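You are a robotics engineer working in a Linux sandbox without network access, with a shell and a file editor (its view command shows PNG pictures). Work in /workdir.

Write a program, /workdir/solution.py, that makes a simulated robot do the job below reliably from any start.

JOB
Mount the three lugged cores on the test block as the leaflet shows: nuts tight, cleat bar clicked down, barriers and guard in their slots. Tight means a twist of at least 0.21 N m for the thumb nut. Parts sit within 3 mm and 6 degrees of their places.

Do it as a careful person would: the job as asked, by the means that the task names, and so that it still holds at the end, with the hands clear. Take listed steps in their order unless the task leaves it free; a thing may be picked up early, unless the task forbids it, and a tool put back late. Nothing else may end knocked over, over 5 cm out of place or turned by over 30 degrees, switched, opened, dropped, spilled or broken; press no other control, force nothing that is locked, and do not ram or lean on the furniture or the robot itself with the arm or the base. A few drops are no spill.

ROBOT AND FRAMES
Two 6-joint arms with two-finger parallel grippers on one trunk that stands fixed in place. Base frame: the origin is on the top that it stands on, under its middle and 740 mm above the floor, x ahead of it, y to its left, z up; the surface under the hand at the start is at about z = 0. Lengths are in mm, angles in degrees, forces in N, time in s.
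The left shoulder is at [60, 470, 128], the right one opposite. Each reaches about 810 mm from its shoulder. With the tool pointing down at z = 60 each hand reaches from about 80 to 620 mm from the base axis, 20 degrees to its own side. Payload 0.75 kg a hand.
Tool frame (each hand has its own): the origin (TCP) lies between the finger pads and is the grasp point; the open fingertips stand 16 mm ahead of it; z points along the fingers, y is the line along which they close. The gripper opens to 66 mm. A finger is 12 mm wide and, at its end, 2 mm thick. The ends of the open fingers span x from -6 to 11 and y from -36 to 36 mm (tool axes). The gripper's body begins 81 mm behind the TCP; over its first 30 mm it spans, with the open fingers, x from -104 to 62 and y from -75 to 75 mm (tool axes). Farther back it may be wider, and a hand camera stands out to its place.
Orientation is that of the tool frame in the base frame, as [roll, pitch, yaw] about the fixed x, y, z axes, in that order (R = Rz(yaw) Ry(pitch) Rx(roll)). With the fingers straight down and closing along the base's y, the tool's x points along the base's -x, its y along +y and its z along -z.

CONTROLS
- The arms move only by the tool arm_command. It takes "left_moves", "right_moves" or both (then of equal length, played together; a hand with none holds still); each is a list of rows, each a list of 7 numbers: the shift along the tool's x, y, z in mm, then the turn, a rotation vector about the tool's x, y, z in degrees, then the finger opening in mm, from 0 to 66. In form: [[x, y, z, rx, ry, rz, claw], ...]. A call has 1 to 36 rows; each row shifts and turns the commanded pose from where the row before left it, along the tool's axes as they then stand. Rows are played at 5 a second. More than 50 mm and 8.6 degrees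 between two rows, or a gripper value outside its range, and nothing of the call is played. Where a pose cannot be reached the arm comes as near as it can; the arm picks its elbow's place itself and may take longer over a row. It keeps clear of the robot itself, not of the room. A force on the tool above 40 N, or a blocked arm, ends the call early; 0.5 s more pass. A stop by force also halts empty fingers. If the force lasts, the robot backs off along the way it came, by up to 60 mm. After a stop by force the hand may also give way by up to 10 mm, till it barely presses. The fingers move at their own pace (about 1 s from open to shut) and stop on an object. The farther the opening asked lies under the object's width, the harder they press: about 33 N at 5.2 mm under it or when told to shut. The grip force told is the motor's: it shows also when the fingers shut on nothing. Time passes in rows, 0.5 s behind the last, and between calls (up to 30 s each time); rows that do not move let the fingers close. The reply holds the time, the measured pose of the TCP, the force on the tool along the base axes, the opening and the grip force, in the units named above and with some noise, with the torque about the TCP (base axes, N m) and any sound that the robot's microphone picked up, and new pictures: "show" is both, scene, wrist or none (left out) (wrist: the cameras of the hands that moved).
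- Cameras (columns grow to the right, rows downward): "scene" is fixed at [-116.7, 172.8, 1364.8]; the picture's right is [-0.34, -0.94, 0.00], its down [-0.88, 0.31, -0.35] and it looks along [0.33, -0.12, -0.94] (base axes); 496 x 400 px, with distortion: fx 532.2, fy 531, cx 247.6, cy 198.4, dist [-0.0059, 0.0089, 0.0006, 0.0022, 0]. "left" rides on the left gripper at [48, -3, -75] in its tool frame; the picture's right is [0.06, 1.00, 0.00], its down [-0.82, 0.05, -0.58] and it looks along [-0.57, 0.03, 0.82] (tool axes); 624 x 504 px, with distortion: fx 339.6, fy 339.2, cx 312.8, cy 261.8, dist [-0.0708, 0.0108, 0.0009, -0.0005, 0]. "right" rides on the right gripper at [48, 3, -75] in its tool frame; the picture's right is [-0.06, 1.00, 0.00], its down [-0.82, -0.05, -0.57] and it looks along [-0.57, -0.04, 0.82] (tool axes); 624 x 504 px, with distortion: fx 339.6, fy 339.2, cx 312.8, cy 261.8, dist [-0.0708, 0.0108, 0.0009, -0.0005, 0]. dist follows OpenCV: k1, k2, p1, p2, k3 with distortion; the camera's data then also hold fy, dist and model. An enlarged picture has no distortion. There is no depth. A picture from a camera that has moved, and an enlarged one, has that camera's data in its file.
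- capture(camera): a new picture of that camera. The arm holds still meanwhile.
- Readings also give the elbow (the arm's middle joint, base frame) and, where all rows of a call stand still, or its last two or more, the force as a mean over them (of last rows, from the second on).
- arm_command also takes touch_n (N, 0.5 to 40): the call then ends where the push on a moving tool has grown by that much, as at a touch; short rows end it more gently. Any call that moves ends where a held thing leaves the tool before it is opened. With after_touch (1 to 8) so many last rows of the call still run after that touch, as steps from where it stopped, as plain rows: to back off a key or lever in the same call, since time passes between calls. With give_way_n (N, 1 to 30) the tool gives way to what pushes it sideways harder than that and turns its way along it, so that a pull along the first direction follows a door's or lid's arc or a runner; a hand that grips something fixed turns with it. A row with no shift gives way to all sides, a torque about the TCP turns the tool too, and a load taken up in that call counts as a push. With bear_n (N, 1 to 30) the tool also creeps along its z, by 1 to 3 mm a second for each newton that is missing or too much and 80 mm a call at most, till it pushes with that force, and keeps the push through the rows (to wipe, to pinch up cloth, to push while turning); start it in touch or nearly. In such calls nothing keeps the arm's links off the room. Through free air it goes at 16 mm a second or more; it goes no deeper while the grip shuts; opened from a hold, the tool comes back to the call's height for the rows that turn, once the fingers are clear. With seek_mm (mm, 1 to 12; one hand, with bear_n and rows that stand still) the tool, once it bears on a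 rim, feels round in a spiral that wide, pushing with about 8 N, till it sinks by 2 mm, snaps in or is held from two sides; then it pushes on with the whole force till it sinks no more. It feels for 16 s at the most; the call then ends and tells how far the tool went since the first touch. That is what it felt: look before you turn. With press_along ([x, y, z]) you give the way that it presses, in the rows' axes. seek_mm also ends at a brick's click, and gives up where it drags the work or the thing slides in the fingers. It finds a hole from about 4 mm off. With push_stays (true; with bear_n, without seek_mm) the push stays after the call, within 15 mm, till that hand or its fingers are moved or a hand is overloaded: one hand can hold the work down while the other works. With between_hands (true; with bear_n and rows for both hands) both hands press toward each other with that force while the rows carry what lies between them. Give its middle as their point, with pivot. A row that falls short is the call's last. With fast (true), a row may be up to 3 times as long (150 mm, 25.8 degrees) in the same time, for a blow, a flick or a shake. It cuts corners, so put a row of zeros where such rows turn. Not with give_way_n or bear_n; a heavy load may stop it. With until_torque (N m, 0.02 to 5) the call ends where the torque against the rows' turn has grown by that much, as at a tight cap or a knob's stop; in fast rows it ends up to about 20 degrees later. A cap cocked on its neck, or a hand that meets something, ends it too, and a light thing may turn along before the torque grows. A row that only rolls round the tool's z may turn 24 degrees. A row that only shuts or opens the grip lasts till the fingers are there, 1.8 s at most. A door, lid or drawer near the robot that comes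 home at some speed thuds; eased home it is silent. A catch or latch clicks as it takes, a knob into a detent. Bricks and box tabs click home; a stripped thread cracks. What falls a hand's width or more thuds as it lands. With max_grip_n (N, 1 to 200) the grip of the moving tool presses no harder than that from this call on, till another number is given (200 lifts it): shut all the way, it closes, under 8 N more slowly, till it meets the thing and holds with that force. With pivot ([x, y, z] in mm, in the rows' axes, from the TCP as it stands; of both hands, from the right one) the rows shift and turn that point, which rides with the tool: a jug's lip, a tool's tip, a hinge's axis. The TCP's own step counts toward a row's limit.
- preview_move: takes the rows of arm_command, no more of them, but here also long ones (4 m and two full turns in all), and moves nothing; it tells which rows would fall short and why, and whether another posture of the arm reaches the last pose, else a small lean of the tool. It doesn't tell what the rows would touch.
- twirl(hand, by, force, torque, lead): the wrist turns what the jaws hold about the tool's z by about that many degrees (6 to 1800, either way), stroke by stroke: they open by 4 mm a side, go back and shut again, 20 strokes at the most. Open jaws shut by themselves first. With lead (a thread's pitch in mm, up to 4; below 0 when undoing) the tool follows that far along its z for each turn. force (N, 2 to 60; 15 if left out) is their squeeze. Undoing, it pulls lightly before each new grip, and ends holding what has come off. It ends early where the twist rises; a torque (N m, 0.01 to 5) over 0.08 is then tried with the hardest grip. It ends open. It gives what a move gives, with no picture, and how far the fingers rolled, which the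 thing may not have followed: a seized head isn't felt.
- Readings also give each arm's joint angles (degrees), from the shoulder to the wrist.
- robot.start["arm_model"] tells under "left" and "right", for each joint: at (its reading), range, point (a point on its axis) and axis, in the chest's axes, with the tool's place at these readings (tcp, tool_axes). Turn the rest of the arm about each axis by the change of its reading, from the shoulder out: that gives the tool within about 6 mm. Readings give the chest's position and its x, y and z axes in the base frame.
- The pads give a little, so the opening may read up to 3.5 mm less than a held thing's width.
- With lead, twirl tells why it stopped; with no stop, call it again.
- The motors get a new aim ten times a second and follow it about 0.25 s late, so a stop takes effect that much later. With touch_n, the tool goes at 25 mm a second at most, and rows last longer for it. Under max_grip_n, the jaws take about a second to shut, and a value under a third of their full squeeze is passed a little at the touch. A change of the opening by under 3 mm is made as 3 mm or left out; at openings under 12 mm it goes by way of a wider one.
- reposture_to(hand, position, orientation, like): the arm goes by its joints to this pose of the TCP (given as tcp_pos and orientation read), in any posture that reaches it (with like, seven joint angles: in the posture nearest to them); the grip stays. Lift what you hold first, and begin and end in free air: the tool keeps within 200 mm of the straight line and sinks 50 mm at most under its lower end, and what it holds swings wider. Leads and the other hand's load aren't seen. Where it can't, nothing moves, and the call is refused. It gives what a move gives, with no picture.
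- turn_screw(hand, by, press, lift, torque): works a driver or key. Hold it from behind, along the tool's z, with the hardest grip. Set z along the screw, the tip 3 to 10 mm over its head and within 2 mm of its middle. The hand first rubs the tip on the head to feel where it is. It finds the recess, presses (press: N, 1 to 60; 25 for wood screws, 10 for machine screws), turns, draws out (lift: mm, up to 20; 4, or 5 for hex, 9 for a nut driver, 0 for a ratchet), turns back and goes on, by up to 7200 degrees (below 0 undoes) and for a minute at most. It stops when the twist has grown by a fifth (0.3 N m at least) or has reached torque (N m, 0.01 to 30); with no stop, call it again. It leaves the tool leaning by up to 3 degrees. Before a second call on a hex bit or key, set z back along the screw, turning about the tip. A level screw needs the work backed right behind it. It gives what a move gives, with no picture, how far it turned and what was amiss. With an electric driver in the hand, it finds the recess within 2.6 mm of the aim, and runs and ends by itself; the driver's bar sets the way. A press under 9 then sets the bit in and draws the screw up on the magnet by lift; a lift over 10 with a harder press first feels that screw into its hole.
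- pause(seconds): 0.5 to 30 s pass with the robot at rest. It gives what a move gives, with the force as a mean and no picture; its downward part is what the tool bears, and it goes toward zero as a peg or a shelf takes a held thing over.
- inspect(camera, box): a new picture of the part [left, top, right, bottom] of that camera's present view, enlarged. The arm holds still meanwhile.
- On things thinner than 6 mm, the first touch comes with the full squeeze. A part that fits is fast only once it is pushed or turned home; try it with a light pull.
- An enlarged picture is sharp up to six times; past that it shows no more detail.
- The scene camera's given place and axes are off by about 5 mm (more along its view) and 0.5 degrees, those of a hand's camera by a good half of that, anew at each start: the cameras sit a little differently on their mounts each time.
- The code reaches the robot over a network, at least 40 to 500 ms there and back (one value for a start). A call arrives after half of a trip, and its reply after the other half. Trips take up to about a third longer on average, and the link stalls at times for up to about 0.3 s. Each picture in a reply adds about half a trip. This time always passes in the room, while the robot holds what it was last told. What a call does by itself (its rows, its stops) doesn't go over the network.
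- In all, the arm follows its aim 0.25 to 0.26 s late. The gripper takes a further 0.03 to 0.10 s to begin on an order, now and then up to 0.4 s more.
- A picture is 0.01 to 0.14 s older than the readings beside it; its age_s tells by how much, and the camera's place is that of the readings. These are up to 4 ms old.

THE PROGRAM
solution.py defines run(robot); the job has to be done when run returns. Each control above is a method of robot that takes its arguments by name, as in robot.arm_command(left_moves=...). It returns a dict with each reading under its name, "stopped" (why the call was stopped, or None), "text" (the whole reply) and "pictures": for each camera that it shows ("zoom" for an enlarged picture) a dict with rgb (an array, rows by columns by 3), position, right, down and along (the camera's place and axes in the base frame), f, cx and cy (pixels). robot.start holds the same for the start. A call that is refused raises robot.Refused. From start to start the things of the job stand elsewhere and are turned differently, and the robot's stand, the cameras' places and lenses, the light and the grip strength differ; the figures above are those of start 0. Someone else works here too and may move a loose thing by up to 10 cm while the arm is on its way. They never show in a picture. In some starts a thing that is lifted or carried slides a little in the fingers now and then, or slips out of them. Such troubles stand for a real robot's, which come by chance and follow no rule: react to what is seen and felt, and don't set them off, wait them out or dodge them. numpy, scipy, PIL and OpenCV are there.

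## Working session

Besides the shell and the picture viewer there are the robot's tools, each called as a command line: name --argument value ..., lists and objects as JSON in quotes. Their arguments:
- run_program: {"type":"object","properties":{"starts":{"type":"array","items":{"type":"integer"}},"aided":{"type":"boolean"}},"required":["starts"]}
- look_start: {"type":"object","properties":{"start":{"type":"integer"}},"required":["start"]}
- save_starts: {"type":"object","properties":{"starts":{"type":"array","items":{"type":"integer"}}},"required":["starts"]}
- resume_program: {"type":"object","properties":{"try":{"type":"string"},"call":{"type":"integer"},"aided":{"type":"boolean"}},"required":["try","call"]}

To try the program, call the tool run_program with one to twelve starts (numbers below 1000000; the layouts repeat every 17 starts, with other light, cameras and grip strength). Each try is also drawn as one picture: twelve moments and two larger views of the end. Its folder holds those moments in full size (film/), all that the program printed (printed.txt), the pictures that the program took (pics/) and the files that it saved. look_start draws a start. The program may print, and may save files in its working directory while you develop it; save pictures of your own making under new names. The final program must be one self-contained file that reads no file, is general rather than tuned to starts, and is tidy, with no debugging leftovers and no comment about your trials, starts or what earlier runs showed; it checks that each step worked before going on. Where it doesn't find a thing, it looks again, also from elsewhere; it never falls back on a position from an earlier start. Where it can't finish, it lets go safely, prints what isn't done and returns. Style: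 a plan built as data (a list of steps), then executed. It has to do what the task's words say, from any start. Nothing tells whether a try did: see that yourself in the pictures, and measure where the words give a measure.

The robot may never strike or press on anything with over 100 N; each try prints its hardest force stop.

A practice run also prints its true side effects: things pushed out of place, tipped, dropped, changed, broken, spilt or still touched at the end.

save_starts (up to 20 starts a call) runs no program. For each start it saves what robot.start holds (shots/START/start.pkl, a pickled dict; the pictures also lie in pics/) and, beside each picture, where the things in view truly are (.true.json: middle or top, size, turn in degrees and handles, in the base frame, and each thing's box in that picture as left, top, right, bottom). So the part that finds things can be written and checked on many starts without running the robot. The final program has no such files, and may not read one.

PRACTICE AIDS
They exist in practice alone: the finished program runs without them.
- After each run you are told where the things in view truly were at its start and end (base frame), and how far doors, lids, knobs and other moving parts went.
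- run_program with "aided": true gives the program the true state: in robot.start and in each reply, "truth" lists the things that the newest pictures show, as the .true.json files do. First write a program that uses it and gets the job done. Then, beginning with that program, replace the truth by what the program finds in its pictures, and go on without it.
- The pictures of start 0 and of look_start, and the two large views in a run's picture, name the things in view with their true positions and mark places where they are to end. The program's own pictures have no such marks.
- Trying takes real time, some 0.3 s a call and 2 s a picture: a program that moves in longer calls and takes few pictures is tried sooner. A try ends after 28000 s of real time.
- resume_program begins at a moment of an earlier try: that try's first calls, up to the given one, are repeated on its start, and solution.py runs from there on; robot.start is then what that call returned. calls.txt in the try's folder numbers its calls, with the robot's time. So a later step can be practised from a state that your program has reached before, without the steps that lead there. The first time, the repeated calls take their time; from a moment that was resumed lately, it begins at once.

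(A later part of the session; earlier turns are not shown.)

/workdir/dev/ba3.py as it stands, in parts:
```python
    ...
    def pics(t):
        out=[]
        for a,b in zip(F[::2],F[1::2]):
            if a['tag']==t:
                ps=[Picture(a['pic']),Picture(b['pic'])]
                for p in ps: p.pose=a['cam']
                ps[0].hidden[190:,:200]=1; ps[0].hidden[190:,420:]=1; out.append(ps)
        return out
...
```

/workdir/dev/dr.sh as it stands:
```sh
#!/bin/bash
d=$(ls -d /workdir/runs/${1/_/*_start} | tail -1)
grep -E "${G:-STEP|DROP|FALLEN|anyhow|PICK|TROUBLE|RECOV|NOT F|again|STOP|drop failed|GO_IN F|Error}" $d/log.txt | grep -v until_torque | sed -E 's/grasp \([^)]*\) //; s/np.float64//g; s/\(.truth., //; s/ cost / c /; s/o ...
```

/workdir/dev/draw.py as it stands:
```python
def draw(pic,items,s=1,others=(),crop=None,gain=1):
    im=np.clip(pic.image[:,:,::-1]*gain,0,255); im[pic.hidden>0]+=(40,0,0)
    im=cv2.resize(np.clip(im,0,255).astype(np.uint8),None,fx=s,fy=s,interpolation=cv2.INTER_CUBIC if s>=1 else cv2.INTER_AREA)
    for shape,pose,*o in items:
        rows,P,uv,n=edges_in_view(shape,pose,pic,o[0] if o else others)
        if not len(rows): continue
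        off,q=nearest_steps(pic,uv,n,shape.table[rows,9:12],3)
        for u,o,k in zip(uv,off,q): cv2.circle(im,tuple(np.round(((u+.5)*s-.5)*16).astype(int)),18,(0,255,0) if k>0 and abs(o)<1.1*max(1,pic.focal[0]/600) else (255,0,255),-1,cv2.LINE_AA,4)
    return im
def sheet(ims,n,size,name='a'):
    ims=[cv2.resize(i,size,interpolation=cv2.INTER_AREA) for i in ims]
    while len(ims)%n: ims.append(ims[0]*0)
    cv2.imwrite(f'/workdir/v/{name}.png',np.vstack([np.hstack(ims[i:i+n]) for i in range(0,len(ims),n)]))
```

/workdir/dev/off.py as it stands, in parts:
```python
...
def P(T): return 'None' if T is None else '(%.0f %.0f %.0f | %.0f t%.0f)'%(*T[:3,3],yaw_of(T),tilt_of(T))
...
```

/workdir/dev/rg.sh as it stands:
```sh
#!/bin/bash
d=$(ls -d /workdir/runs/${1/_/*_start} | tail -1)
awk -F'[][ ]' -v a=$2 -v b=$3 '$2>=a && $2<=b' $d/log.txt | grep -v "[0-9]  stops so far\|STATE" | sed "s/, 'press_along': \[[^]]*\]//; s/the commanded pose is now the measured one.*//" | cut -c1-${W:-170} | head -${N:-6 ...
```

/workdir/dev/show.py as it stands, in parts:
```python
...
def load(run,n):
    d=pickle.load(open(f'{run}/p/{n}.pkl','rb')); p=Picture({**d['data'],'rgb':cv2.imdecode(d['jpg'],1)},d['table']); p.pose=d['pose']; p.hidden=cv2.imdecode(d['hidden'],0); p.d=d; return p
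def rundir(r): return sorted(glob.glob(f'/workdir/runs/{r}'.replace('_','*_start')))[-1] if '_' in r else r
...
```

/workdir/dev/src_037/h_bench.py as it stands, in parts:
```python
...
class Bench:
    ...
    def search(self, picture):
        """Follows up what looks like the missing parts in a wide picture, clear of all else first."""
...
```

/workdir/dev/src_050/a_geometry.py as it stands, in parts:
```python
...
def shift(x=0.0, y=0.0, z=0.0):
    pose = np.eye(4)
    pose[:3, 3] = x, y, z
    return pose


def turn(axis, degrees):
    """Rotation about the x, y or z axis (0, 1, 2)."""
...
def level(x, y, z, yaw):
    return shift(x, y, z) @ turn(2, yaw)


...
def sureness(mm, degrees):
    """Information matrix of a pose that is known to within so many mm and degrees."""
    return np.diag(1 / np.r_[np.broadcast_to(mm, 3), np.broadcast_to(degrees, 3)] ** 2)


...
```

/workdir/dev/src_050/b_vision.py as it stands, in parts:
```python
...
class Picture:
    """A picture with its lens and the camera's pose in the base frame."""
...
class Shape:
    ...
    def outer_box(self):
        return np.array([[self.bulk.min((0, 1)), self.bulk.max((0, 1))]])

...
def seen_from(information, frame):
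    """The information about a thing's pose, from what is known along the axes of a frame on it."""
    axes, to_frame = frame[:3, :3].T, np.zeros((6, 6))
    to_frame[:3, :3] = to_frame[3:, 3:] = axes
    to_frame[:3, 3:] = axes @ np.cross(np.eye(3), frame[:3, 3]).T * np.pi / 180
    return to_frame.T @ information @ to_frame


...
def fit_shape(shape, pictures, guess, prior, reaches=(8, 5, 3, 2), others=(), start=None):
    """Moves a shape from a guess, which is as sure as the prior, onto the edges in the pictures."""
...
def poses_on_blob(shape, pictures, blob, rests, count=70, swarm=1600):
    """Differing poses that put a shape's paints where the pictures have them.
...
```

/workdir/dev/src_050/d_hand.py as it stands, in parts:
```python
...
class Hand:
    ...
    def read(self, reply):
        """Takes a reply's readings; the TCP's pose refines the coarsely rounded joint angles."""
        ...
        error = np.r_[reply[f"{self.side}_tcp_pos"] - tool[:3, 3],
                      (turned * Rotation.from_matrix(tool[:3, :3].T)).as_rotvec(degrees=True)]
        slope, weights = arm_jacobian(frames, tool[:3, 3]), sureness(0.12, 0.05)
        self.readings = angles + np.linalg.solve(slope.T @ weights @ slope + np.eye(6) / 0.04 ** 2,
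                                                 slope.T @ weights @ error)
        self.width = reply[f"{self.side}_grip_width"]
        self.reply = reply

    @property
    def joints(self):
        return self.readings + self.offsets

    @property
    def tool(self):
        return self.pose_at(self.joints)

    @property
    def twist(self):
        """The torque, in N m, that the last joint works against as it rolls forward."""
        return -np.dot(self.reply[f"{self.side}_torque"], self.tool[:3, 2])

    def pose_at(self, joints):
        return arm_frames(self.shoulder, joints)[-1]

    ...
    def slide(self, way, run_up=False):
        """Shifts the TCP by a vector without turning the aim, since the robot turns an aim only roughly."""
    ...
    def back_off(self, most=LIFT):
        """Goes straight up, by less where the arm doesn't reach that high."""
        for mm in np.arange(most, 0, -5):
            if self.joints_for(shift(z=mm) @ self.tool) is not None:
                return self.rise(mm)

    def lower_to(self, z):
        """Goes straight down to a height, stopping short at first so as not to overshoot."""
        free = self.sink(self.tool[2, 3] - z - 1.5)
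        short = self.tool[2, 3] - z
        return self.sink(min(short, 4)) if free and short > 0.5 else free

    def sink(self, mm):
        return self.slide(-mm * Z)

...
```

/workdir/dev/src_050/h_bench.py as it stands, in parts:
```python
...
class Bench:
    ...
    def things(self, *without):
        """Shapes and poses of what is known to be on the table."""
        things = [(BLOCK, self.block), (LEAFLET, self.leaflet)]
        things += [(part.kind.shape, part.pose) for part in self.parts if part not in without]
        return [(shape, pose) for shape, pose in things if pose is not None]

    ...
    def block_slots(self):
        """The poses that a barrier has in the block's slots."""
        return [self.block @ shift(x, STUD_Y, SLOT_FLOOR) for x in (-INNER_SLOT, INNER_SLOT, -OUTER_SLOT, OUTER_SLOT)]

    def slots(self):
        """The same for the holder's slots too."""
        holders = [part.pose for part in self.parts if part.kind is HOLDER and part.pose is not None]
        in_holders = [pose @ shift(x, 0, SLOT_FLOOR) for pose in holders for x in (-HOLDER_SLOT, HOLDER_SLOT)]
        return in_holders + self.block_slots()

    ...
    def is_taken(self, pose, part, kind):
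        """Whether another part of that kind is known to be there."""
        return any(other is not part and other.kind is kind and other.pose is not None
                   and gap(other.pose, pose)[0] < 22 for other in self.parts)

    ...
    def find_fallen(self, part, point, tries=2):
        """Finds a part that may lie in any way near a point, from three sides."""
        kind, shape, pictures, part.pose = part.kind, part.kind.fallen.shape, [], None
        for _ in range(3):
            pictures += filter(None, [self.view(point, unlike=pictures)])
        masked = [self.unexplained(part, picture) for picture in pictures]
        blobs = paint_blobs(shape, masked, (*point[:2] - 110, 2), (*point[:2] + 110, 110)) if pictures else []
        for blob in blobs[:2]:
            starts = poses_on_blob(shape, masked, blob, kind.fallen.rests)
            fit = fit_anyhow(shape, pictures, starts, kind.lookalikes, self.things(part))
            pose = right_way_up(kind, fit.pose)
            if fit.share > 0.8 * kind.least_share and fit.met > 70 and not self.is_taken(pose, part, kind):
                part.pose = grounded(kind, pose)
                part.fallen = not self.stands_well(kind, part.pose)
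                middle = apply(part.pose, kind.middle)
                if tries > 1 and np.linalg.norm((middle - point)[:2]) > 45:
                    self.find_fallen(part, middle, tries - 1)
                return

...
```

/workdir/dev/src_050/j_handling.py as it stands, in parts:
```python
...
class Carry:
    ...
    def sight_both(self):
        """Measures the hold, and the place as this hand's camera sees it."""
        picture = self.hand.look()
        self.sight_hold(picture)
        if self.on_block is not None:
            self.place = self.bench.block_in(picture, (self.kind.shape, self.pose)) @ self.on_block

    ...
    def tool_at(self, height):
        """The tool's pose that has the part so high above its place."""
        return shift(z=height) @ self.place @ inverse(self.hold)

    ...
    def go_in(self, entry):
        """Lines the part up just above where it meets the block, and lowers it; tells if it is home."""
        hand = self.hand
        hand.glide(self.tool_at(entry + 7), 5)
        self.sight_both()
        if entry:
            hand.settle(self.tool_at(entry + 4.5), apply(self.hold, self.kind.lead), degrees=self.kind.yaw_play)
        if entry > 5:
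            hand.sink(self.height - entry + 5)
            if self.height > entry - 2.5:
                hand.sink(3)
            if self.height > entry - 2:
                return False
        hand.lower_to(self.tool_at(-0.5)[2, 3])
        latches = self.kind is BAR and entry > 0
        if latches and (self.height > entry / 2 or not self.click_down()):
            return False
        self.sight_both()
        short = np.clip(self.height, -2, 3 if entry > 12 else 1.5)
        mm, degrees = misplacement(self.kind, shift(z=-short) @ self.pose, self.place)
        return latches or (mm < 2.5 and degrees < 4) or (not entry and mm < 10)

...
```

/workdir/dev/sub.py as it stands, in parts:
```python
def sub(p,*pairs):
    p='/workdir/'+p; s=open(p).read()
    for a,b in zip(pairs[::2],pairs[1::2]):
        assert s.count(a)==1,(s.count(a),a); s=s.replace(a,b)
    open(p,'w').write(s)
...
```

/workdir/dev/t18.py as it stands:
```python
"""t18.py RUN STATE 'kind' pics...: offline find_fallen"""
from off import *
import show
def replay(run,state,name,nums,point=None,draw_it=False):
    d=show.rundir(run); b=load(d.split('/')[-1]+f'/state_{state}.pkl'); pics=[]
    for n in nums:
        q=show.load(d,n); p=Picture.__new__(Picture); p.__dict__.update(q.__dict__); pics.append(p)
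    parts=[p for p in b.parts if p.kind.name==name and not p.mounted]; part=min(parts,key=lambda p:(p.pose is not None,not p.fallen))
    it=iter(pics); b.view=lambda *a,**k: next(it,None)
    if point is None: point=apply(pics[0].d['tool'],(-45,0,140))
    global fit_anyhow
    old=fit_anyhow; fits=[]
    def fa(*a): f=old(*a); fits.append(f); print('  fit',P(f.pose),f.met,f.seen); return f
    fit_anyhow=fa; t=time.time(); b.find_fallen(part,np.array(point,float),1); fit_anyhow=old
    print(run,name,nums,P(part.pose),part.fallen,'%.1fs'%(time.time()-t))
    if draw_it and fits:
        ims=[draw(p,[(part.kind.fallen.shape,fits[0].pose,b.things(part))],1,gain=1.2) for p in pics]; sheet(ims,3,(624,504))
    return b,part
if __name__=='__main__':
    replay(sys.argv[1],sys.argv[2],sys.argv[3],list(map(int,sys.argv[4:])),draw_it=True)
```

```bash
cd /workdir && cat > dev/sinks.py <<'E'
import sys,glob,re,pickle,numpy as np
rows=[]
for r in sys.argv[1:]:
  for d in sorted(glob.glob(f'/workdir/runs/{r}_start*')):
    st,C=pickle.load(open(d+'/calls.pkl','rb')); C={n:(k,kw,r) for n,k,kw,r in C}
    last=0;phase='';kind='';fallen=False
    for l in open(d+'/log.txt'):
        m=re.match(r'\[(\d+) ',l)
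        if not m: continue
        n=int(m.group(1)); b=l.split(']',1)[-1].strip()
        if b.startswith('PICK'): phase='pick'; kind=b.split()[1]; fallen=bool(re.search(r'\| -?[\d.]+ t(\d\d+|[3-9])[\d.]*\) ->',b))
        if b.startswith('TIGHTEN'): phase='tight'; kind='nut'; fallen=False
        if b.startswith('lowered'):
            side='left' if 'left_moves' in C[n][1] else 'right'
            F=C[n][2][side+'_ft_force'][2]; z=C[n][2][side+'_tcp_pos'][2]
            two=len(C[n][1][side+'_moves'])<=3 and n-1 in C and side+'_moves' in C[n-1][1]
            F0=C[n-1][2][side+'_ft_force'][2] if two else F; z0=C[n-1][2][side+'_tcp_pos'][2] if two else z
            rows.append((d.split('/')[-1],n,phase,kind,fallen,float(b.split()[1]),two,F0,F,z0-z))
            phase='drop'
import collections
g=collections.defaultdict(list)
for r in rows: g[r[2],r[4]].append(r)
for k,v in g.items():
    a=np.array([r[5:] for r in v],float); q=lambda x:np.round(np.percentile(x,[0,5,50,95,99,100]),1)
    print(k,len(v),'two',a[:,1].mean().round(2),'\n  left',q(a[:,0]),'F first',q(a[:,2]),'F last',q(a[:,3]),'short first',q(a[:,0]+a[:,4]))
for r in rows:
    if r[8]>22: print(r[0],r[1],r[2],r[3],r[4],'left',r[5],'F0',r[7],'F',r[8],'prog %.1f'%r[9])
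E
python3 dev/sinks.py 047 048 049 051 | cut -c1-200 | head -60
```

```text
('pick', False) 287 two 0.7 
  left [-3.1 -1.9 -0.5  0.4  0.8  1.8] F first [2.4 3.1 3.9 4.9 5.2 6.1] F last [1.3 2.9 3.9 5.  5.8 7.8] short first [-3.1 -1.2  1.1  2.8  3.8  5.1]
('drop', False) 241 two 0.9 
  left [-0.9 -0.2  0.9  2.3  7.6 11.9] F first [ 0.7  2.5  4.8  8.9 16.6 18.9] F last [ 1.9  3.9  7.3 12.  17.5 24.3] short first [-0.9  0.2  1.4  4.4  9.1 12.1]
('tight', False) 68 two 0.68 
  left [-3.9 -2.  -0.5  0.6  1.2  1.3] F first [1.7 2.8 3.8 4.8 5.  5. ] F last [0.6 2.5 3.6 4.5 4.9 5.2] short first [-3.9 -1.7  1.   3.   3.2  3.3]
('pick', True) 77 two 0.78 
  left [-2.7 -2.   0.   3.9  8.5 19.1] F first [ 2.4  2.9  4.  16.3 19.5 21.6] F last [-3.   2.6  4.1 26.5 30.2 32.6] short first [-2.2 -0.8  1.5  4.   8.7 19.2]
('drop', True) 78 two 0.9 
  left [-0.8 -0.3  0.8 10.1 16.1 17.1] F first [ 0.1  1.8  3.7 14.  26.  34.8] F last [-1.7  0.8  4.6 21.3 30.7 37.7] short first [-0.3  0.3  2.  11.5 16.1 17.1]
047_start102 596 pick thumb True left 3.1 F0 15.9 F 29.4 prog 0.4
047_start103 838 drop guard False left 10.5 F0 18.6 F 24.3 prog 0.1
051_start205 348 drop yellow True left 9.5 F0 34.8 F 37.7 prog 1.7
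051_start205 356 drop yellow True left 11.6 F0 23.4 F 28.6 prog 2.0
051_start205 364 drop yellow True left 10.1 F0 21.0 F 24.1 prog 1.8
051_start205 372 drop yellow True left 10.4 F0 20.7 F 24.3 prog 1.0
051_start205 442 pick yellow True left 5.2 F0 18.9 F 26.0 prog 0.2
051_start205 702 pick blue True left 2.4 F0 15.5 F 32.6 prog 0.1
051_start205 829 pick blue True left 2.2 F0 6.7 F 28.3 prog 0.3
051_start206 1123 pick barrier True left 19.1 F0 18.5 F 22.3 prog 0.1
051_start208 131 pick red True left 2.5 F0 9.7 F 29.5 prog 0.2
051_start208 203 pick red True left 2.7 F0 10.8 F 23.5 prog 0.2
```

```bash
cd /workdir && G="FALLEN|PICK|TROUBLE" W=170 N=90 dev/dr.sh 051_205 548 916 | sed -E 's/FALLEN [a-z]* core \([^)]*\) -> /   seen /; s/PICK [a-z]* core //' | cut -c1-130; echo; G="FALLEN|PICK|TROUBLE" W=170 N=90 dev/dr.sh 051_209 130 617 | sed -E 's/FALLEN [a-z]* core \([^)]*\) -> /   seen /; s/PICK [a-z]* core //' | cut -c1-130
```

```text
548 TROUBLE in move : the blue core slipped out of the fingers
559    seen (322 34 33 | -83 t110.7) True [324.0, 27.0, 30.0], 113
559 left c 2 1 (322 34 33 | -83 t110.7) -> (250 287 13 | -90 t100.0) RELAY
591    seen (250 282 11 | -90 t102.9) True [252.0, 275.0, 10.0], 103
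591 left c 3 3 (250 282 11 | -90 t102.9) -> (250 284 7 | -90 t35.0) RELAY
625    seen (249 257 17 | 0 t179.7) True [251.0, 259.0, 9.0], 180
625 left c 1 4 (249 257 17 | 0 t179.7) -> (290 514 16 | 90 t130.0) RELAY
658    seen (291 516 15 | 87 t138.0) True [292.0, 525.0, 9.0], 135
658 left c 0 2 (291 516 15 | 87 t138.0) -> (250 272 13 | 90 t100.0) RELAY
692    seen (248 271 11 | 89 t103.7) True [251.0, 282.0, 10.0], 103
692 left c 3 3 (248 271 11 | 89 t103.7) -> (250 284 7 | -90 t35.0) RELAY
724    seen (248 235 11 | -90 t102.5) True [250.0, 245.0, 10.0], 103
724 left c 3 3 (248 235 11 | -90 t102.5) -> (290 284 7 | 90 t35.0) RELAY
756    seen (289 254 17 | 115 t178.8) True [291.0, 256.0, 9.0], 180
756 left c 1 4 (289 254 17 | 115 t178.8) -> (287 475 16 | 60 t130.0) RELAY
787    seen (289 474 15 | 59 t133.6) True [294.0, 482.0, 9.0], 135
787 left c 0 2 (289 474 15 | 59 t133.6) -> (250 272 13 | 90 t100.0) RELAY
818    seen (248 272 11 | 89 t103.6) True [251.0, 282.0, 10.0], 103
818 left c 3 3 (248 272 11 | 89 t103.6) -> (250 284 7 | -90 t35.0) RELAY
851    seen (246 235 9 | -92 t90.0) True [249.0, 246.0, 10.0], 90
851 TROUBLE in bring : the blue core doesn't get to its place
853 left c 1 3 (246 235 9 | -92 t90.0) -> (250 284 7 | 90 t35.0) RELAY
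882    seen (251 291 -0 | 92 t1.2) False [253.0, 293.0, 9.0], 0
882 left c 0 0 (251 291 0 | 92 t0.0) -> (255 -26 32 | -89 t0.0) 

130 TROUBLE in move : the yellow core slipped out of the fingers
140    seen (286 334 11 | 62 t103.6) True [277.0, 327.0, 10.0], 103
140 left c 0 0 (286 334 11 | 62 t103.6) -> (457 400 13 | 0 t100.0) RELAY
171    seen (455 400 12 | 0 t108.0) True [441.0, 401.0, 10.0], 103
171 left c 3 3 (455 400 12 | 0 t108.0) -> (406 397 7 | -150 t35.0) RELAY
203    seen (433 413 17 | -139 t179.4) True [427.0, 415.0, 9.0], 180
203 left c 0 4 (433 413 17 | -139 t179.4) -> (407 365 16 | -60 t130.0) RELAY
234    seen (416 352 17 | 139 t179.9) True [410.0, 353.0, 9.0], 180
234 left c 1 4 (416 352 17 | 139 t179.9) -> (407 405 16 | -60 t130.0) RELAY
269    seen (427 371 9 | -60 t89.5) True [416.0, 380.0, 10.0], 90
269 left c 1 3 (427 371 9 | -60 t89.5) -> (445 400 7 | 180 t35.0) RELAY
301    seen (471 400 17 | -170 t179.8) True [465.0, 402.0, 9.0], 180
301 left c 1 4 (471 400 17 | -170 t179.8) -> (407 365 16 | -60 t130.0) RELAY
333    seen (415 351 18 | -76 t179.4) True [409.0, 352.0, 9.0], 180
333 left c 1 4 (415 351 18 | -76 t179.4) -> (407 405 16 | -60 t130.0) RELAY
366    seen (418 383 15 | -59 t138.3) True [409.0, 389.0, 9.0], 135
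366 left c 0 2 (418 383 15 | -59 t138.3) -> (416 403 13 | 30 t100.0) RELAY
396    seen (415 404 11 | 30 t103.1) True [402.0, 400.0, 10.0], 103
396 left c 3 3 (415 404 11 | 30 t103.1) -> (413 437 7 | -30 t35.0) RELAY
426    seen (388 452 17 | -121 t179.9) True [382.0, 453.0, 9.0], 180
426 TROUBLE in bring : the yellow core doesn't get to its place
428 left c 1 4 (388 452 17 | -121 t179.9) -> (407 405 16 | -60 t130.0) RELAY
461    seen (425 368 10 | -62 t93.5) True [414.0, 378.0, 10.0], 90
461 left c 1 3 (425 368 10 | -62 t93.5) -> (445 400 7 | 180 t35.0) RELAY
493    seen (472 399 18 | -121 t179.8) True [466.0, 400.0, 9.0], 180
493 left c 1 4 (472 399 18 | -121 t179.8) -> (407 365 16 | -60 t130.0) RELAY
525    seen (409 362 16 | -62 t145.2) True [406.0, 358.0, 9.0], 135
525 left c 1 2 (409 362 16 | -62 t145.2) -> (416 403 13 | -150 t100.0) RELAY
557    seen (414 402 11 | -150 t106.1) True [400.0, 400.0, 10.0], 103
557 left c 3 3 (414 402 11 | -150 t106.1) -> (413 397 7 | 150 t35.0) RELAY
586    seen (418 395 0 | 146 t0.3) False [412.0, 396.0, 9.0], 0
586 left c 0 0 (418 395 0 | 146 t0.0) -> (262 149 32 | -90 t0.0) 
```

```bash
cd /workdir && cat dev/harness.py | cut -c1-220; ls runs/051_start205 runs/051_start209 | tr '\n' ' '; ls; grep STATE runs/051_start205/log.txt runs/051_start209/log.txt | cut -c1-80 | head -40
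```

```text
"""dev harness: logs, overlays, checkpoints"""
import glob,pickle,json,time,sys,os,traceback
for _f in sorted(glob.glob('/workdir/src/*.py')): exec(compile(open(_f).read(),_f,'exec'))
np.set_printoptions(precision=2,suppress=True,linewidth=170)
exec(open('/workdir/dev/draw.py').read())
LOG=open('log.txt','w',buffering=1); os.makedirs('p',exist_ok=True)
class Rec:
    def __init__(s,robot): s._r=robot; s.start=robot.start; s.Refused=robot.Refused; s.n=0; s.t=0; s.truth=robot.start.get('truth'); s.npic=0
    def __getattr__(s,k):
        if k.startswith('__'): raise AttributeError(k)
        def f(**kw):
            r=getattr(s._r,k)(**kw); s.n+=1; s.t=r.get('time_s',s.t); s.truth=r.get('truth') or s.truth
            if k!='capture': CALLS.append((s.n,k,kw,{a:b for a,b in r.items() if a not in('pictures','truth')}))
            if k!='capture':
                side='left' if 'left_moves' in kw or kw.get('hand')=='left' else 'right'
                odd=[l for l in r['text'].split('\n') if not any(l.startswith(a) for a in ('time_s','left_','right_','chest')) and 'joints allow' not in l and 'stops so far' not in l]
                opt={a:b for a,b in kw.items() if not a.endswith('_moves') and a!='show'}
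                if VERBOSE or odd and odd!=[''] or r.get('stopped'): log(f'  {k}',side,r.get(side+'_tcp_pos') if r.get('stopped') else '',opt or '',len(kw.get(side+'_moves',[])),'STOP '+str(r['stopped']) if r.get('stoppe
            return r
        return f
VERBOSE=False; CALLS=[]
REC=None
def log(*a): print(f'[{REC.n} {REC.t:.0f}]',*a,file=LOG)
def P(T): 
    return 'None' if T is None else '(%.1f %.1f %.1f | %.1f t%.1f)'%(*T[:3,3],yaw_of(T),tilt_of(T))
def TW(t): return '('+' '.join('%.1f'%x for x in t)+')'
def name_of(shape):
    for k in KINDS:
        if k.shape is shape: return k.name
        if k.fallen and k.fallen.shape is shape: return k.name+'*'
    return 'block' if shape is BLOCK else 'fingers'
FITS=[]; LASTFIT=[None]
_fit_shape=fit_shape
def fit_shape(shape,pictures,guess,prior,reaches=(8,5,3,2),others=(),start=None):
    f=_fit_shape(shape,pictures,guess,prior,reaches,others,start)
    pic=pictures[-1]; LASTFIT[0]=f
    if not hasattr(pic,'n'): pic.n=REC.n
    if len(pictures)==1 or 0: FITS.append((pic.n,name_of(shape),guess,f.pose,f.seen,f.met,[(name_of(s) if s is not LEAFLET else None,p) for s,p in others]))
    return f
_picture=Hand.picture
def picture(self,data):
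    p=_picture(self,data); p.n=REC.n; os.makedirs('p',exist_ok=True)
    pickle.dump(dict(jpg=cv2.imencode('.png',np.asarray(data['rgb'],np.uint8))[1],data={k:v for k,v in data.items() if k!='rgb'},pose=p.pose,hidden=cv2.imencode('.png',p.hidden)[1],table=p.table,tool=self.tool,side=self.
    return p
Hand.picture=picture
def wrap_log(cls,name,after=None,before=None):
    old=getattr(cls,name)
    def f(*a,**k):
        if before: before(*a,**k)
        try: r=old(*a,**k)
        except Trouble as e:
            if not getattr(e,'logged',0): log('TROUBLE in',name,':',e); e.logged=1
            raise
        if after: after(r,*a,**k)
        return r
    setattr(cls,name,f)
def start(robot):
    global REC
    REC=Rec(robot); return REC
def finish(): pickle.dump(FITS,open('fits.pkl','wb'))
wrap_log(Calibration,'add',lambda r,c,h,p,f,of_block=True: log('cal',h.side,f.met,f.seen,TW(between(c.block,f.pose)) if of_block else TW(to_twist(f.pose))))
wrap_log(Bench,'calibrate',lambda r,b,g: log('calibrated',r,P(b.block),'from',P(g),*[TW(h.offsets) for h in b.hands]))
wrap_log(Bench,'spot',lambda r,b,part,p,g,radius=30: log('spot',part.kind.name,P(g),'->',P(r),[(f[5],f[4]) for f in FITS if f[0]==p.n and f[1]==part.kind.name]))
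def _sv(p,b):
    p.n=REC.n; pickle.dump((p.image.astype(np.uint8),{k:v for k,v in p.__dict__.items() if k!='image'},b.block,b.leaflet,REC.truth),open(f'p/s{p.n}.pkl','wb'))
wrap_log(Bench,'overview',_sv)
wrap_log(Bench,'move')
wrap_log(Carry,'pick_up',before=lambda c: log('PICK',c.kind.name,c.hand.side,'grasp',TW(to_twist(c.grasp.pose)),'cost %.1f %.1f'%(c.leg.pick.cost,c.leg.drop.cost),'open',c.leg.pick.opening,c.leg.drop.opening,P(c.leg.pick
wrap_log(Carry,'sight_part',lambda r,c,place,reaches: log(' part',TW(between(place,FITS[-1][3])),FITS[-1][5],FITS[-1][4]))
def _hl(r,c,p,**k):
    if c.edge_on: return
    fs=[f for f in FITS[-80:] if f[0]==p.n and f[1].strip('*')==c.kind.name]; b=max(fs,key=lambda f:f[5]**2/max(f[4],1)); log(' hold',TW(to_twist(c.hand.held[1]@c.grasp.pose)),fs[0][5],fs[0][4],*(('slid',b[5],b[4]) if le
wrap_log(Carry,'sight_hold',_hl)
wrap_log(Carry,'sight_both',lambda r,c: log('   block',TW(between(c.bench.block,FITS[-1][3])) if c.on_block is not None else '',FITS[-1][5],FITS[-1][4],'part off',TW(between(c.place,c.pose))))
def _as(r,c):
    fs=[f for f in FITS[-80:] if f[0]==FITS[-1][0]]; ps=[f for f in fs if f[1]!='block']; b=max(ps,key=lambda f:f[5]**2/max(f[4],1))
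    log(' ASIDE bias',TW(to_twist(c.bias)),ps[0][5],ps[0][4],*(('slid',b[5],b[4]) if len(ps)>1 else ()),fs[0][1],TW(between(c.bench.block,fs[0][3])),fs[0][5],fs[0][4],'pic',FITS[-1][0])
wrap_log(Carry,'sight_from_aside',_as)
wrap_log(Carry,'go_in',lambda r,c,e: log(' GO_IN',r,TW(between(c.place,c.pose)),'F',c.hand.reply[c.hand.side+'_ft_force']))
N0=[0]
wrap_log(Hand,'settle',before=lambda *a,**k: N0.__setitem__(0,REC.n),after=lambda r,h,pose,point=NONE,**k: log(' settled',REC.n-N0[0],'el %.0f'%h.joints[2],TW(apply(h.tool,point)-apply(pose,point)),TW(between(pose,h.tool
wrap_log(Hand,'lower_to',lambda r,h,z,**k: log(' lowered %.1f'%(h.tool[2,3]-z),r,'F',h.reply[h.side+'_ft_force']))
def save_state(b,name):
    hs=b.hands; rb=b.robot
    st=dict(hands=[{k:v for k,v in h.__dict__.items() if k not in('robot','held','reply')} for h in hs],held=[h.held and (b.parts.index(h.held[0]),h.held[1]) for h in hs],bench={k:v for k,v in b.__dict__.items() if k not
    pickle.dump(st,open(f'state_{name}.pkl','wb')); log('STATE',name)
def load_state(robot,path):
    st=pickle.load(open(glob.glob('/workdir/runs/'+path)[0],'rb')); b=Bench.__new__(Bench); b.__dict__.update(st['bench']); b.robot=robot; b.hands=[]; b.calm_scene=None
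    if st.get('calm'): b.calm_scene=Picture.__new__(Picture); b.calm_scene.__dict__.update(st['calm'])
    b.parts=[Part(k) for k in KINDS for _ in range(k.count)]
    for p,d in zip(b.parts,st['parts']): p.__dict__.update(d); p.failed_holds=[]
    for d,held in zip(st['hands'],st['held']):
        h=Hand.__new__(Hand); h.__dict__.update(d); h.robot=robot; h.held=held and (b.parts[held[0]],held[1]); b.hands.append(h)
    REC.n=st['n']; return b
MOVES=[]
_follow=Hand.follow
def follow(self,path,*a,**o):
    q0,s0=self.joints,self.drag; r=_follow(self,path,*a,**o)
    if len(path): MOVES.append((REC.n,self.side,q0,s0,np.array(path),self.joints,self.drag,r,sys._getframe(1).f_code.co_name,sys._getframe(2).f_code.co_name,self.reply[self.side+'_ft_force']))
    return r
Hand.follow=follow
def finish(): pickle.dump(FITS,open('fits.pkl','wb')); pickle.dump(MOVES,open('moves.pkl','wb')); pickle.dump(({a:b for a,b in REC.start.items() if a not in('pictures','truth')},CALLS),open('calls.pkl','wb'))
def wrap_fn(name,after=None,before=None):
    old=globals()[name]
    def f(*a,**k):
        if before: before(*a,**k)
        try: r=old(*a,**k)
        except Trouble as e:
            if not getattr(e,'logged',0): log('TROUBLE in',name,':',e); e.logged=1
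            raise
        if after: after(r,*a,**k)
        return r
    globals()[name]=f
SEEN=set(); ON_STEP=[]
def _step(b,step):
    if step not in SEEN:
        SEEN.add(step); save_state(b,str(PLAN.index(step)))
        for f in ON_STEP: f(b,step)
    log('STEP',step.name)
wrap_fn('mount',before=_step)
wrap_fn('check',lambda r,b,h,part,ob: log(' CHECK',part.kind.name,TW(between(b.block@ob,part.kind.nearest_turn(part.pose,b.block@ob))),FITS[-1][5],FITS[-1][4]))
wrap_log(Tightening,'run',before=lambda t: log('TIGHTEN',t.hand.side,TW(to_twist(t.grasp.pose)),t.middle,t.sweep,'h %.1f'%t.height))
TWISTS=[]
wrap_log(Tightening,'swing',lambda r,t,a,b,o,**k: TWISTS.append('%.2f'%t.hand.twist) if o==0 else None)
wrap_log(Hand,'play',lambda r,h,rows,**k: TWISTS.append('%.2f/%.0f'%(h.twist,np.linalg.norm(r[h.side+'_ft_force']))) if TWISTS and '|' in TWISTS else None)
wrap_log(Tightening,'draw_tight',lambda r,t: (log(' tight',r,'h %.1f fr %.2f'%(t.height,np.median(t.frictions)),*TWISTS),TWISTS.clear()),before=lambda t: TWISTS.append('|'))
wrap_log(Hand,'press',lambda r,h,n,**k: log(' pressed',n,P(h.tool),h.reply[h.side+'_ft_force']))
def truth_near(kind,pose):
    ts=REC.truth or []; ts=ts.get('things',[]) if isinstance(ts,dict) else ts
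    ts=[t for t in ts if kind.name.split()[-1] in t['name'] and 'centre' in t]
    if not ts or pose is None: return 'truth',[(t['centre'],t.get('tilt')) for t in ts]
    t=min(ts,key=lambda t:np.linalg.norm(np.array(t['centre'])-apply(pose,kind.middle))); return 'truth',t['centre'],t.get('tilt'),TW(apply(pose,kind.middle))
def _fa(r,shape,pics,starts,alikes,others):
    for p in pics: FITS.append((p.n,name_of(shape),r.pose,r.pose,r.seen,r.met,[(name_of(s) if s is not LEAFLET else None,q) for s,q in others]))
    log(' anyhow',name_of(shape),[p.n for p in pics],len(starts),P(r.pose),r.met,r.seen)
wrap_fn('fit_anyhow',_fa)
wrap_log(Bench,'find_fallen',lambda r,b,part,point,tries=2: log('FALLEN',part.kind.name,TW(point),'->',P(part.pose),part.fallen,truth_near(part.kind,part.pose)))
_run=run
def run(robot,state=None):
    global PLAN
    robot=start(robot)
    try:
        if state:
            b=load_state(robot,state)
            for p in b.parts:
                if p.mounted is True: p.mounted=min((s for s in PLAN if s.kind is p.kind),key=lambda s:gap(b.block@s.place,p.pose)[0]).name
            carry_out(b)
        else: _run(robot)
    except Trouble as e: log('END',e)
    except Exception: log(traceback.format_exc()); raise
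    finally: log('FINISHED'); finish()
runs/051_start205: calls.pkl calls.txt film film.png fits.pkl log.txt moves.pkl p pics printed.txt solution.py state_0.pkl state_1.pkl state_2.pkl state_3.pkl state_4.pkl state_5.pkl state_6.pkl state_7.pkl state_8.pkl state_9.pkl state_b1056.pkl state_b133.pkl state_b1396.pkl state_b1494.pkl state_b1765.pkl state_b264.pkl state_b293.pkl state_b401.pkl state_b559.pkl state_b853.pkl  runs/051_start209: calls.pkl calls.txt film film.png fits.pkl log.txt moves.pkl p pics printed.txt solution.py state_0.pkl state_1.pkl state_2.pkl state_3.pkl state_4.pkl state_5.pkl state_6.pkl state_7.pkl state_8.pkl state_9.pkl state_b1027.pkl state_b1052.pkl state_b1357.pkl state_b1386.pkl state_b140.pkl state_b1558.pkl state_b428.pkl state_b708.pkl NOTES.md
dev
pics
runs
shots
solution.py
src
start0
v
runs/051_start205/log.txt:[30 89] STATE 0
runs/051_start205/log.txt:[133 322] STATE b133
runs/051_start205/log.txt:[232 536] STATE 1
runs/051_start205/log.txt:[264 610] STATE b264
runs/051_start205/log.txt:[293 670] STATE b293
runs/051_start205/log.txt:[401 852] STATE b401
runs/051_start205/log.txt:[529 1130] STATE 2
runs/051_start205/log.txt:[559 1200] STATE b559
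runs/051_start205/log.txt:[853 1912] STATE b853
runs/051_start205/log.txt:[916 2041] STATE 3
runs/051_start205/log.txt:[1022 2392] STATE 4
runs/051_start205/log.txt:[1056 2489] STATE b1056
runs/051_start205/log.txt:[1235 3000] STATE 5
runs/051_start205/log.txt:[1367 3416] STATE 6
runs/051_start205/log.txt:[1396 3474] STATE b1396
runs/051_start205/log.txt:[1463 3594] STATE 7
runs/051_start205/log.txt:[1494 3655] STATE b1494
runs/051_start205/log.txt:[1634 3953] STATE 8
runs/051_start205/log.txt:[1700 4076] STATE 9
runs/051_start205/log.txt:[1765 4243] STATE b1765
runs/051_start209/log.txt:[30 90] STATE 0
runs/051_start209/log.txt:[114 263] STATE 1
runs/051_start209/log.txt:[140 322] STATE b140
runs/051_start209/log.txt:[428 1009] STATE b428
runs/051_start209/log.txt:[617 1449] STATE 2
runs/051_start209/log.txt:[675 1555] STATE 3
runs/051_start209/log.txt:[708 1643] STATE b708
runs/051_start209/log.txt:[836 2037] STATE 4
runs/051_start209/log.txt:[979 2481] STATE 5
runs/051_start209/log.txt:[1027 2656] STATE b1027
runs/051_start209/log.txt:[1052 2781] STATE b1052
runs/051_start209/log.txt:[1252 3357] STATE 6
runs/051_start209/log.txt:[1314 3476] STATE 7
runs/051_start209/log.txt:[1357 3586] STATE b1357
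runs/051_start209/log.txt:[1386 3654] STATE b1386
runs/051_start209/log.txt:[1531 3965] STATE 8
runs/051_start209/log.txt:[1558 4033] STATE b1558
runs/051_start209/log.txt:[1668 4271] STATE 9
```

```bash
cd /workdir && cat > dev/nones.py <<'E'
import sys,glob,re,numpy as np
for r in sys.argv[1:]:
  for d in sorted(glob.glob(f'/workdir/runs/{r}_start*')):
    try: L=list(open(d+'/log.txt'))
    except OSError: continue
    for a,b in zip(L,L[1:]):
        m=re.search(r'anyhow (.*?) \[(.*?)\] \d+ \((\S+) (\S+) (\S+) \| (\S+) t(\S+)\) (\d+) (\d+)',a)
        if not m or 'FALLEN' not in b: continue
        p=np.array([float(m.group(i)) for i in (3,4,5)]); sh=int(m.group(8))/max(int(m.group(9)),1)
        ts=[np.array(eval(t)) for t in re.findall(r'\[-?\d+\.0, -?\d+\.0, -?\d+\.0\]',b)]
        dist=min((np.linalg.norm(t-p) for t in ts),default=999)
        none='-> None' in b
        if none and dist<45 and sh>.3 or not none and sh<.72: print(d.split('/')[-1],a[1:a.index(' ')],m.group(1),m.group(2),p,'t'+m.group(7),'%s/%s=%.2f'%(m.group(8),m.group(9),sh),'NONE' if none else 'ok','d%.0f'%dist)
E
python3 dev/nones.py 04? 051 | cut -c1-160 | head -50
```

```text
040_start14 188 yellow core* 183, 185, 188 [252.7 148.7  46. ] t38.8 191/302=0.63 ok d60
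041_start10 121 yellow core* 115, 117, 121 [ 2.576e+02  1.254e+02 -2.000e-01] t0.2 240/339=0.71 ok d10
051_start205 1796 guard* 1792, 1794, 1796 [280.4 436.3  35.1] t88.3 260/395=0.66 ok d49
051_start206 960 barrier* 954, 957, 960 [366.4 -47.4  13.2] t12.9 90/144=0.62 ok d32
051_start206 999 barrier* 993, 996, 999 [366.7 -47.7  13.3] t12.8 91/144=0.63 ok d32
051_start206 1038 barrier* 1032, 1035, 1038 [366.8 -60.9  71.9] t165.7 88/145=0.61 ok d30
051_start206 1076 barrier* 1070, 1073, 1076 [367.1 -47.4  13.6] t13.1 89/145=0.61 ok d32
051_start206 1113 barrier* 1107, 1110, 1113 [364.2 -46.3  13.3] t14.4 88/144=0.61 ok d33
051_start207 84 red core* 78, 81, 84 [ 145.3 -382.9   12.5] t116.2 187/351=0.53 NONE d12
051_start207 130 red core* 124, 127, 130 [ 143.8 -382.7    7.1] t88.6 192/342=0.56 NONE d14
051_start209 1455 barrier* 1451, 1453, 1455 [355.8 261.8  47.1] t90.0 86/124=0.69 ok d36
```

```bash
cd /workdir && G="FALLEN|PICK|TROUBLE|GO_IN|DROP" W=170 N=90 dev/dr.sh 051_206 828 1175 | sed -E 's/FALLEN barrier \([^)]*\) -> /   seen /; s/PICK barrier //' | cut -c1-130;  W=150 N=40 dev/rg.sh 051_206 960 992
```

```text
830 right c 0 4 (344 -188 11 | -92 t1.0) -> (368 88 12 | 89 t0.0) 
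846 DROP barrier (373 -118 90 | -35 t24.1)
847 TROUBLE in move : the barrier slipped out of the fingers
857    seen (319 -100 5 | -56 t82.4) True [340.0, -125.0, 9.0], 96
857 right c 2 0 (319 -100 5 | -56 t82.4) -> (290 -370 1 | -90 t90.0) RELAY
878  GO_IN True (-0 -0 -1 -0 0 -0.0) F [-1.7, 1.1, 8.5]
887    seen (289 -428 1 | 90 t88.4) True [291.0, -400.0, 2.0], 90
887 right c 1 0 (289 -428 1 | 90 t88.4) -> (398 -61 46 | 89 t90.0) RELAY
913  GO_IN True (0 -0 -0 -0 0 0.2) F [0.0, -2.5, 6.4]
923    seen (398 -60 46 | -91 t89.9) True [370.0, -62.0, 47.0], 90
923 right c 1 1 (398 -60 46 | 88 t89.9) -> (368 -61 11 | -90 t0.0) RELAY
950  GO_IN True (1 1 -0 0 -0 -0.2) F [-0.5, -0.3, 4.1]
960    seen (366 -47 13 | 89 t12.9) True [370.0, -62.0, 42.0], 0
960 right c 1 0 (366 -47 13 | -90 t12.9) -> (368 -61 11 | -90 t0.0) RELAY
989  GO_IN True (0 -0 0 0 0 0.0) F [4.0, 3.1, 6.4]
999    seen (366 -47 13 | -90 t12.8) True [369.0, -62.0, 42.0], 0
999 right c 1 0 (366 -47 13 | -90 t12.8) -> (368 -61 11 | -90 t0.0) RELAY
1028  GO_IN True (-0 0 -0 0 -0 -0.1) F [5.1, 5.1, 7.5]
1038    seen (366 -46 13 | -90 t14.3) True [370.0, -62.0, 42.0], 0
1038 right c 1 0 (366 -46 13 | -90 t14.3) -> (368 -61 11 | -90 t0.0) RELAY
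1066  GO_IN True (-0 0 0 0 -0 -0.4) F [5.2, 6.4, 8.6]
1076    seen (367 -47 13 | -90 t13.1) True [370.0, -62.0, 42.0], 0
1076 right c 1 0 (367 -47 13 | -90 t13.1) -> (368 -61 11 | -90 t0.0) RELAY
1103  GO_IN True (0 -0 0 -0 0 -0.4) F [0.4, -1.2, 4.3]
1113    seen (364 -46 13 | 89 t14.4) True [370.0, -62.0, 42.0], 0
1113 right c 1 0 (364 -46 13 | -90 t14.4) -> (368 -61 11 | -90 t0.0) RELAY
1124 TROUBLE in pick_up : the fingers didn't close on the barrier
1136    seen (368 -61 11 | 89 t0.3) False [370.0, -63.0, 42.0], 0
1136 left c 2 2 (368 -61 11 | 89 t0.3) -> (368 88 12 | 89 t0.0) 
1170  GO_IN True (0 -0 -0 0 -0 -0.3) F [-1.2, 0.6, 5.6]
[960 2458]  anyhow barrier* [954, 957, 960] 70 (366.4 -47.4 13.2 | 89.8 t12.9) 90 144
[960 2458] FALLEN barrier (369.4 -61.9 42.0) -> (366.4 -47.4 13.2 | 89.8 t12.9) True ('truth', [370.0, -62.0, 42.0], 0, '(366.9 -54.0 42.4)')
[960 2458] PICK barrier right grasp (0.0 3.0 58.0 -127.3 127.3 0.0) cost 1.8 0.6 open 18 18 (366.4 -47.4 13.2 | -90.2 t12.9) -> (368.1 -61.1 11.8 | -9
[962 2470]  part (-0.1 1.9 -0.1 0.0 0.0 -0.2) 37 78
[964 2471]  part (-0.2 -0.1 0.1 0.0 -0.0 0.0) 36 78
[967 2476]  settled 2 el 76 (-0.0 -0.1 -0.6) (0.2 0.1 -0.0)
[968 2478]  lowered 0.4 True F [-0.8, -1.4, 2.7]
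[974 2487]    block (-0.4 0.2 0.1 0.1 0.0 0.1) 162 167 part off (-0.3 -2.7 54.8 -0.0 -0.3 0.3)
[976 2488]    block (-0.5 0.2 0.1 0.0 0.0 0.0) 116 121 part off (0.4 0.2 30.1 -0.1 0.1 -0.3)
[979 2498]  ASIDE bias (0.1 1.4 1.0 1.4 -0.0 0.0) 43 55 block (0.0 -0.6 -0.1 -0.2 -0.1 0.0) 133 154 pic 978
[981 2499]    block (-0.1 0.1 0.2 0.0 0.0 0.1) 97 102 part off (-1.6 2.0 20.9 0.1 -0.1 -0.4)
[985 2506]  settled 4 el 65 (-0.2 0.5 0.7) (-0.3 -0.1 -0.0)
[988 2510]  lowered 0.8 True F [4.0, 3.1, 6.4]
[989 2510]    block (-0.4 -0.0 0.0 0.0 -0.1 0.0) 85 91 part off (0.1 -0.1 0.3 0.5 0.8 0.0)
[989 2510]  GO_IN True (0.1 -0.1 0.3 0.5 0.8 0.0) F [4.0, 3.1, 6.4]
```

```bash
cd /workdir/dev && cat > t19.py <<'E'
from t18 import *
run='051_206'; d=show.rundir(run); b=load(d.split('/')[-1]+'/state_7.pkl'); pics=[]
for n in (954,957,960):
    q=show.load(d,n); p=Picture.__new__(Picture); p.__dict__.update(q.__dict__); pics.append(p)
part=min([p for p in b.parts if p.kind is BARRIER],key=lambda p:gap(p.pose,level(344,-188,11,0))[0])
slot=min(b.block_slots(),key=lambda s:gap(s,level(368,-61,11,90))[0]); print(P(slot))
sh=BARRIER.fallen.shape; prior=seen_from(sureness(10,20),shift(*sh.outer_box[0].mean(0)))
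f=fit_shape(sh,pics,slot,prior,(12,8,5,3,2),b.things(part)); print(P(f.pose),f.met,f.seen)
f2=fit_shape(sh,pics,slot,prior,(5,3,2),b.things(part)); print(P(f2.pose),f2.met,f2.seen)
w=level(366.4,-47.4,13.2,89.8)
for a in (12.9,-12.9):
  for ax in (0,1):
    g=fit_shape(sh,pics,w@turn(ax,a),prior,(5,3,2),b.things(part)); print(ax,a,P(g.pose),g.met,g.seen)
    if g.met>80: W=g
ims=[draw(p,[(sh,q.pose,b.things(part))],2,gain=1.2)[100:600,350:900] for q in (f2,W) for p in pics]; sheet(ims,3,(550,500))
E
python3 t19.py
```

```text
(368 -61 12 | -90 t0)
(369 -62 12 | -90 t1) 86 114
(369 -62 12 | -90 t1) 85 114
0 12.9 (376 -47 12 | 89 t1) 19 146
1 12.9 (366 -49 21 | 88 t9) 27 152
0 -12.9 (368 -48 15 | 87 t11) 26 144
1 -12.9 (369 -62 12 | 90 t1) 86 114
```

```bash
cd /workdir && cat > /tmp/e1.py <<'E'
exec(open('/workdir/dev/sub.py').read())
sub('src/h_bench.py',
'''        kind, shape, pictures, part.pose = part.kind, part.kind.fallen.shape, [], None
        for _ in range(3):''',
'''        kind, shape, pictures = part.kind, part.kind.fallen.shape, []
        likely = [pose for pose in (part.pose, *(self.slots() if kind is BARRIER else ()))
                  if pose is not None and not self.is_taken(pose, part, kind)]
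        part.pose = None
        for _ in range(3):''',
'''            starts = poses_on_blob(shape, masked, blob, kind.fallen.rests)
''',
'''            starts = poses_on_blob(shape, masked, blob, kind.fallen.rests) + likely
''')
sub('src/d_hand.py',
'''    def pose_at(self, joints):''',
'''    @property
    def push(self):
        """The force that the tool bears down with; in free air, friction makes that a few newtons."""
        return self.reply[f"{self.side}_ft_force"][2]

    def pose_at(self, joints):''',
'''        """Goes straight up, by less where the arm doesn't reach that high."""
''',
'''        """Goes straight up, by less where the arm doesn't reach that high.

        A finger that lies lower than the other is drawn out first, or it would flip what was let go.
        """
        if not self.held and abs(self.tool[2, 1]) > 0.3:
            self.slide(-12 * self.tool[:3, 2])
''',
'''    def lower_to(self, z):
        """Goes straight down to a height, stopping short at first so as not to overshoot."""
        free = self.sink(self.tool[2, 3] - z - 1.5)
        short = self.tool[2, 3] - z
        return self.sink(min(short, 4)) if free and short > 0.5 else free
''',
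'''    def lower_to(self, z, push=9):
        """Goes straight down to a height, or till it pushes so hard; tells if it is about there.

        It stops short at first, so as not to overshoot.
        """
        free = self.sink(self.tool[2, 3] - z - 1.5)
        short = self.tool[2, 3] - z
        if free and short > 0.5 and self.push < push:
            free = self.sink(min(short, 4))
        return free and self.tool[2, 3] - z < 6.5
''')
sub('src/j_handling.py',
'''        hand.lower_to(self.tool_at(-0.5)[2, 3])''','''        hand.lower_to(self.tool_at(-0.5)[2, 3], push=16)''',
'''        """Measures the hold, and the place as this hand's camera sees it."""
''',
'''        """Measures the hold, and the place as this hand's camera sees it; a fallen part is just put on the table."""
        if self.part.fallen and self.on_block is None:
            return
''')
E
python3 /tmp/e1.py && sed -i "s/^wrap_log(Carry,'sight_both',lambda r,c: log(/wrap_log(Carry,'sight_both',lambda r,c: None if c.part.fallen and c.on_block is None else log(/" dev/harness.py && cat > solution.py <<'E'
exec(open('/workdir/dev/harness.py').read())
PLAN=PLAN[:3]
_r=run
def run(robot): _r(robot,'051_start205/state_b559.pkl')
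E
awk 'length>120' src/*.py; head -3 runs/051_start205/calls.txt; sed -n 559,561p runs/051_start205/calls.txt | cut -c1-100
```

```text
1 4.1 s arm_command
2 8.7 s arm_command
3 8.8 s capture
559 1200.4 s capture
560 1224.2 s arm_command
561 1224.2 s capture
```

resume_program --try "051_start205" --call 559 --aided true

```text
start 205: the program ran to its end; ended at 1476 s after 123 calls; force stops 5, the hardest at 40 N; side effects: none; picture: runs/052_start205/film.png
truly, at the start (base frame, mm): lugged core middle [102.0, 179.0, 9.0], turned -82.0 degrees; lugged core middle [292.0, 276.0, 9.0], turned -86.0 degrees; lugged core middle [121.0, 293.0, 9.0], turned -63.0 degrees; phase barrier middle [278.0, -183.0, 42.0], turned -88.0 degrees; phase barrier middle [279.0, -243.0, 42.0], turned -88.0 degrees; terminal guard middle [423.0, 463.0, 47.0], turned 59.0 degrees; thumb nut middle [467.0, 117.0, 9.0], turned -100.0 degrees; thumb nut middle [427.0, -89.0, 9.0], turned 95.0 degrees; thumb nut middle [201.0, -169.0, 9.0], turned 95.0 degrees; cleat bar middle [461.0, -264.0, 12.0], turned 173.0 degrees; slotted plywood holder middle [278.0, -213.0, 13.0], turned -88.0 degrees; leaflet middle [620.0, 109.0, 133.0], turned -89.0 degrees
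truly, at the end (base frame, mm): lugged core middle [258.0, 51.0, 41.0], turned -90.0 degrees; lugged core middle [257.0, -25.0, 41.0], turned -90.0 degrees; lugged core middle [258.0, 125.0, 41.0], turned -90.0 degrees; phase barrier middle [278.0, -183.0, 42.0], turned -88.0 degrees; phase barrier middle [279.0, -243.0, 42.0], turned -88.0 degrees; terminal guard middle [462.0, 455.0, 47.0], turned 69.0 degrees; thumb nut middle [467.0, 117.0, 9.0], turned -100.0 degrees; thumb nut middle [427.0, -89.0, 9.0], turned 95.0 degrees; thumb nut middle [201.0, -169.0, 9.0], turned 95.0 degrees; cleat bar middle [461.0, -264.0, 12.0], turned 173.0 degrees; slotted plywood holder middle [278.0, -213.0, 13.0], turned -88.0 degrees; leaflet middle [620.0, 109.0, 133.0], turned -89.0 degrees
```

```bash
cd /workdir && G="FALLEN|PICK|TROUBLE" W=170 N=90 dev/dr.sh 052_205 | sed -E 's/FALLEN [a-z]* core \([^)]*\) -> /   seen /; s/PICK [a-z]* core //' | cut -c1-130; cat > solution.py <<'E'
exec(open('/workdir/dev/harness.py').read())
PLAN=PLAN[:2]
_r=run
def run(robot): _r(robot,'051_start209/state_b428.pkl')
E
```

```text
561 left c 2 1 (322 34 33 | -83 t110.7) -> (250 287 13 | -90 t100.0) RELAY
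588    seen (251 283 11 | -90 t102.5) True [253.0, 276.0, 10.0], 103
588 left c 3 3 (251 283 11 | -90 t102.5) -> (286 482 7 | -30 t35.0) RELAY
619    seen (286 482 7 | -28 t49.1) True [293.0, 481.0, 12.0], 45
619 left c 4 5 (286 482 7 | -28 t49.1) -> (250 400 -0 | 0 t0.0) RELAY
646    seen (253 397 0 | 0 t0.6) False [255.0, 400.0, 9.0], 0
646 left c 0 0 (253 397 0 | 0 t0.0) -> (255 -26 32 | -89 t0.0) 
```

resume_program --try "051_start209" --call 428 --aided true

```text
start 209: the program ran to its end; ended at 1780 s after 341 calls; force stops 0; side effects: none; picture: runs/053_start209/film.png
truly, at the start (base frame, mm): lugged core middle [308.0, 343.0, 9.0], turned 93.0 degrees; lugged core middle [245.0, 414.0, 9.0], turned -87.0 degrees; lugged core middle [206.0, 521.0, 9.0], turned -28.0 degrees; phase barrier middle [258.0, -72.0, 42.0], turned -77.0 degrees; phase barrier middle [271.0, -130.0, 42.0], turned -77.0 degrees; terminal guard middle [465.0, 565.0, 47.0], turned -10.0 degrees; thumb nut middle [288.0, -206.0, 9.0], turned -70.0 degrees; thumb nut middle [106.0, -94.0, 9.0], turned 140.0 degrees; thumb nut middle [176.0, -145.0, 9.0], turned 93.0 degrees; cleat bar middle [449.0, 144.0, 12.0], turned 113.0 degrees; slotted plywood holder middle [264.0, -101.0, 13.0], turned -77.0 degrees; leaflet middle [634.0, 180.0, 133.0], turned -90.0 degrees
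truly, at the end (base frame, mm): lugged core middle [258.0, 150.0, 41.0], turned -91.0 degrees; lugged core middle [245.0, 414.0, 9.0], turned -87.0 degrees; lugged core middle [258.0, 225.0, 41.0], turned -90.0 degrees; phase barrier middle [258.0, -72.0, 42.0], turned -77.0 degrees; phase barrier middle [271.0, -130.0, 42.0], turned -77.0 degrees; terminal guard middle [465.0, 565.0, 47.0], turned -10.0 degrees; thumb nut middle [288.0, -206.0, 9.0], turned -70.0 degrees; thumb nut middle [106.0, -94.0, 9.0], turned 140.0 degrees; thumb nut middle [176.0, -145.0, 9.0], turned 93.0 degrees; cleat bar middle [449.0, 144.0, 12.0], turned 113.0 degrees; slotted plywood holder middle [264.0, -101.0, 13.0], turned -77.0 degrees; leaflet middle [634.0, 180.0, 133.0], turned -90.0 degrees
```

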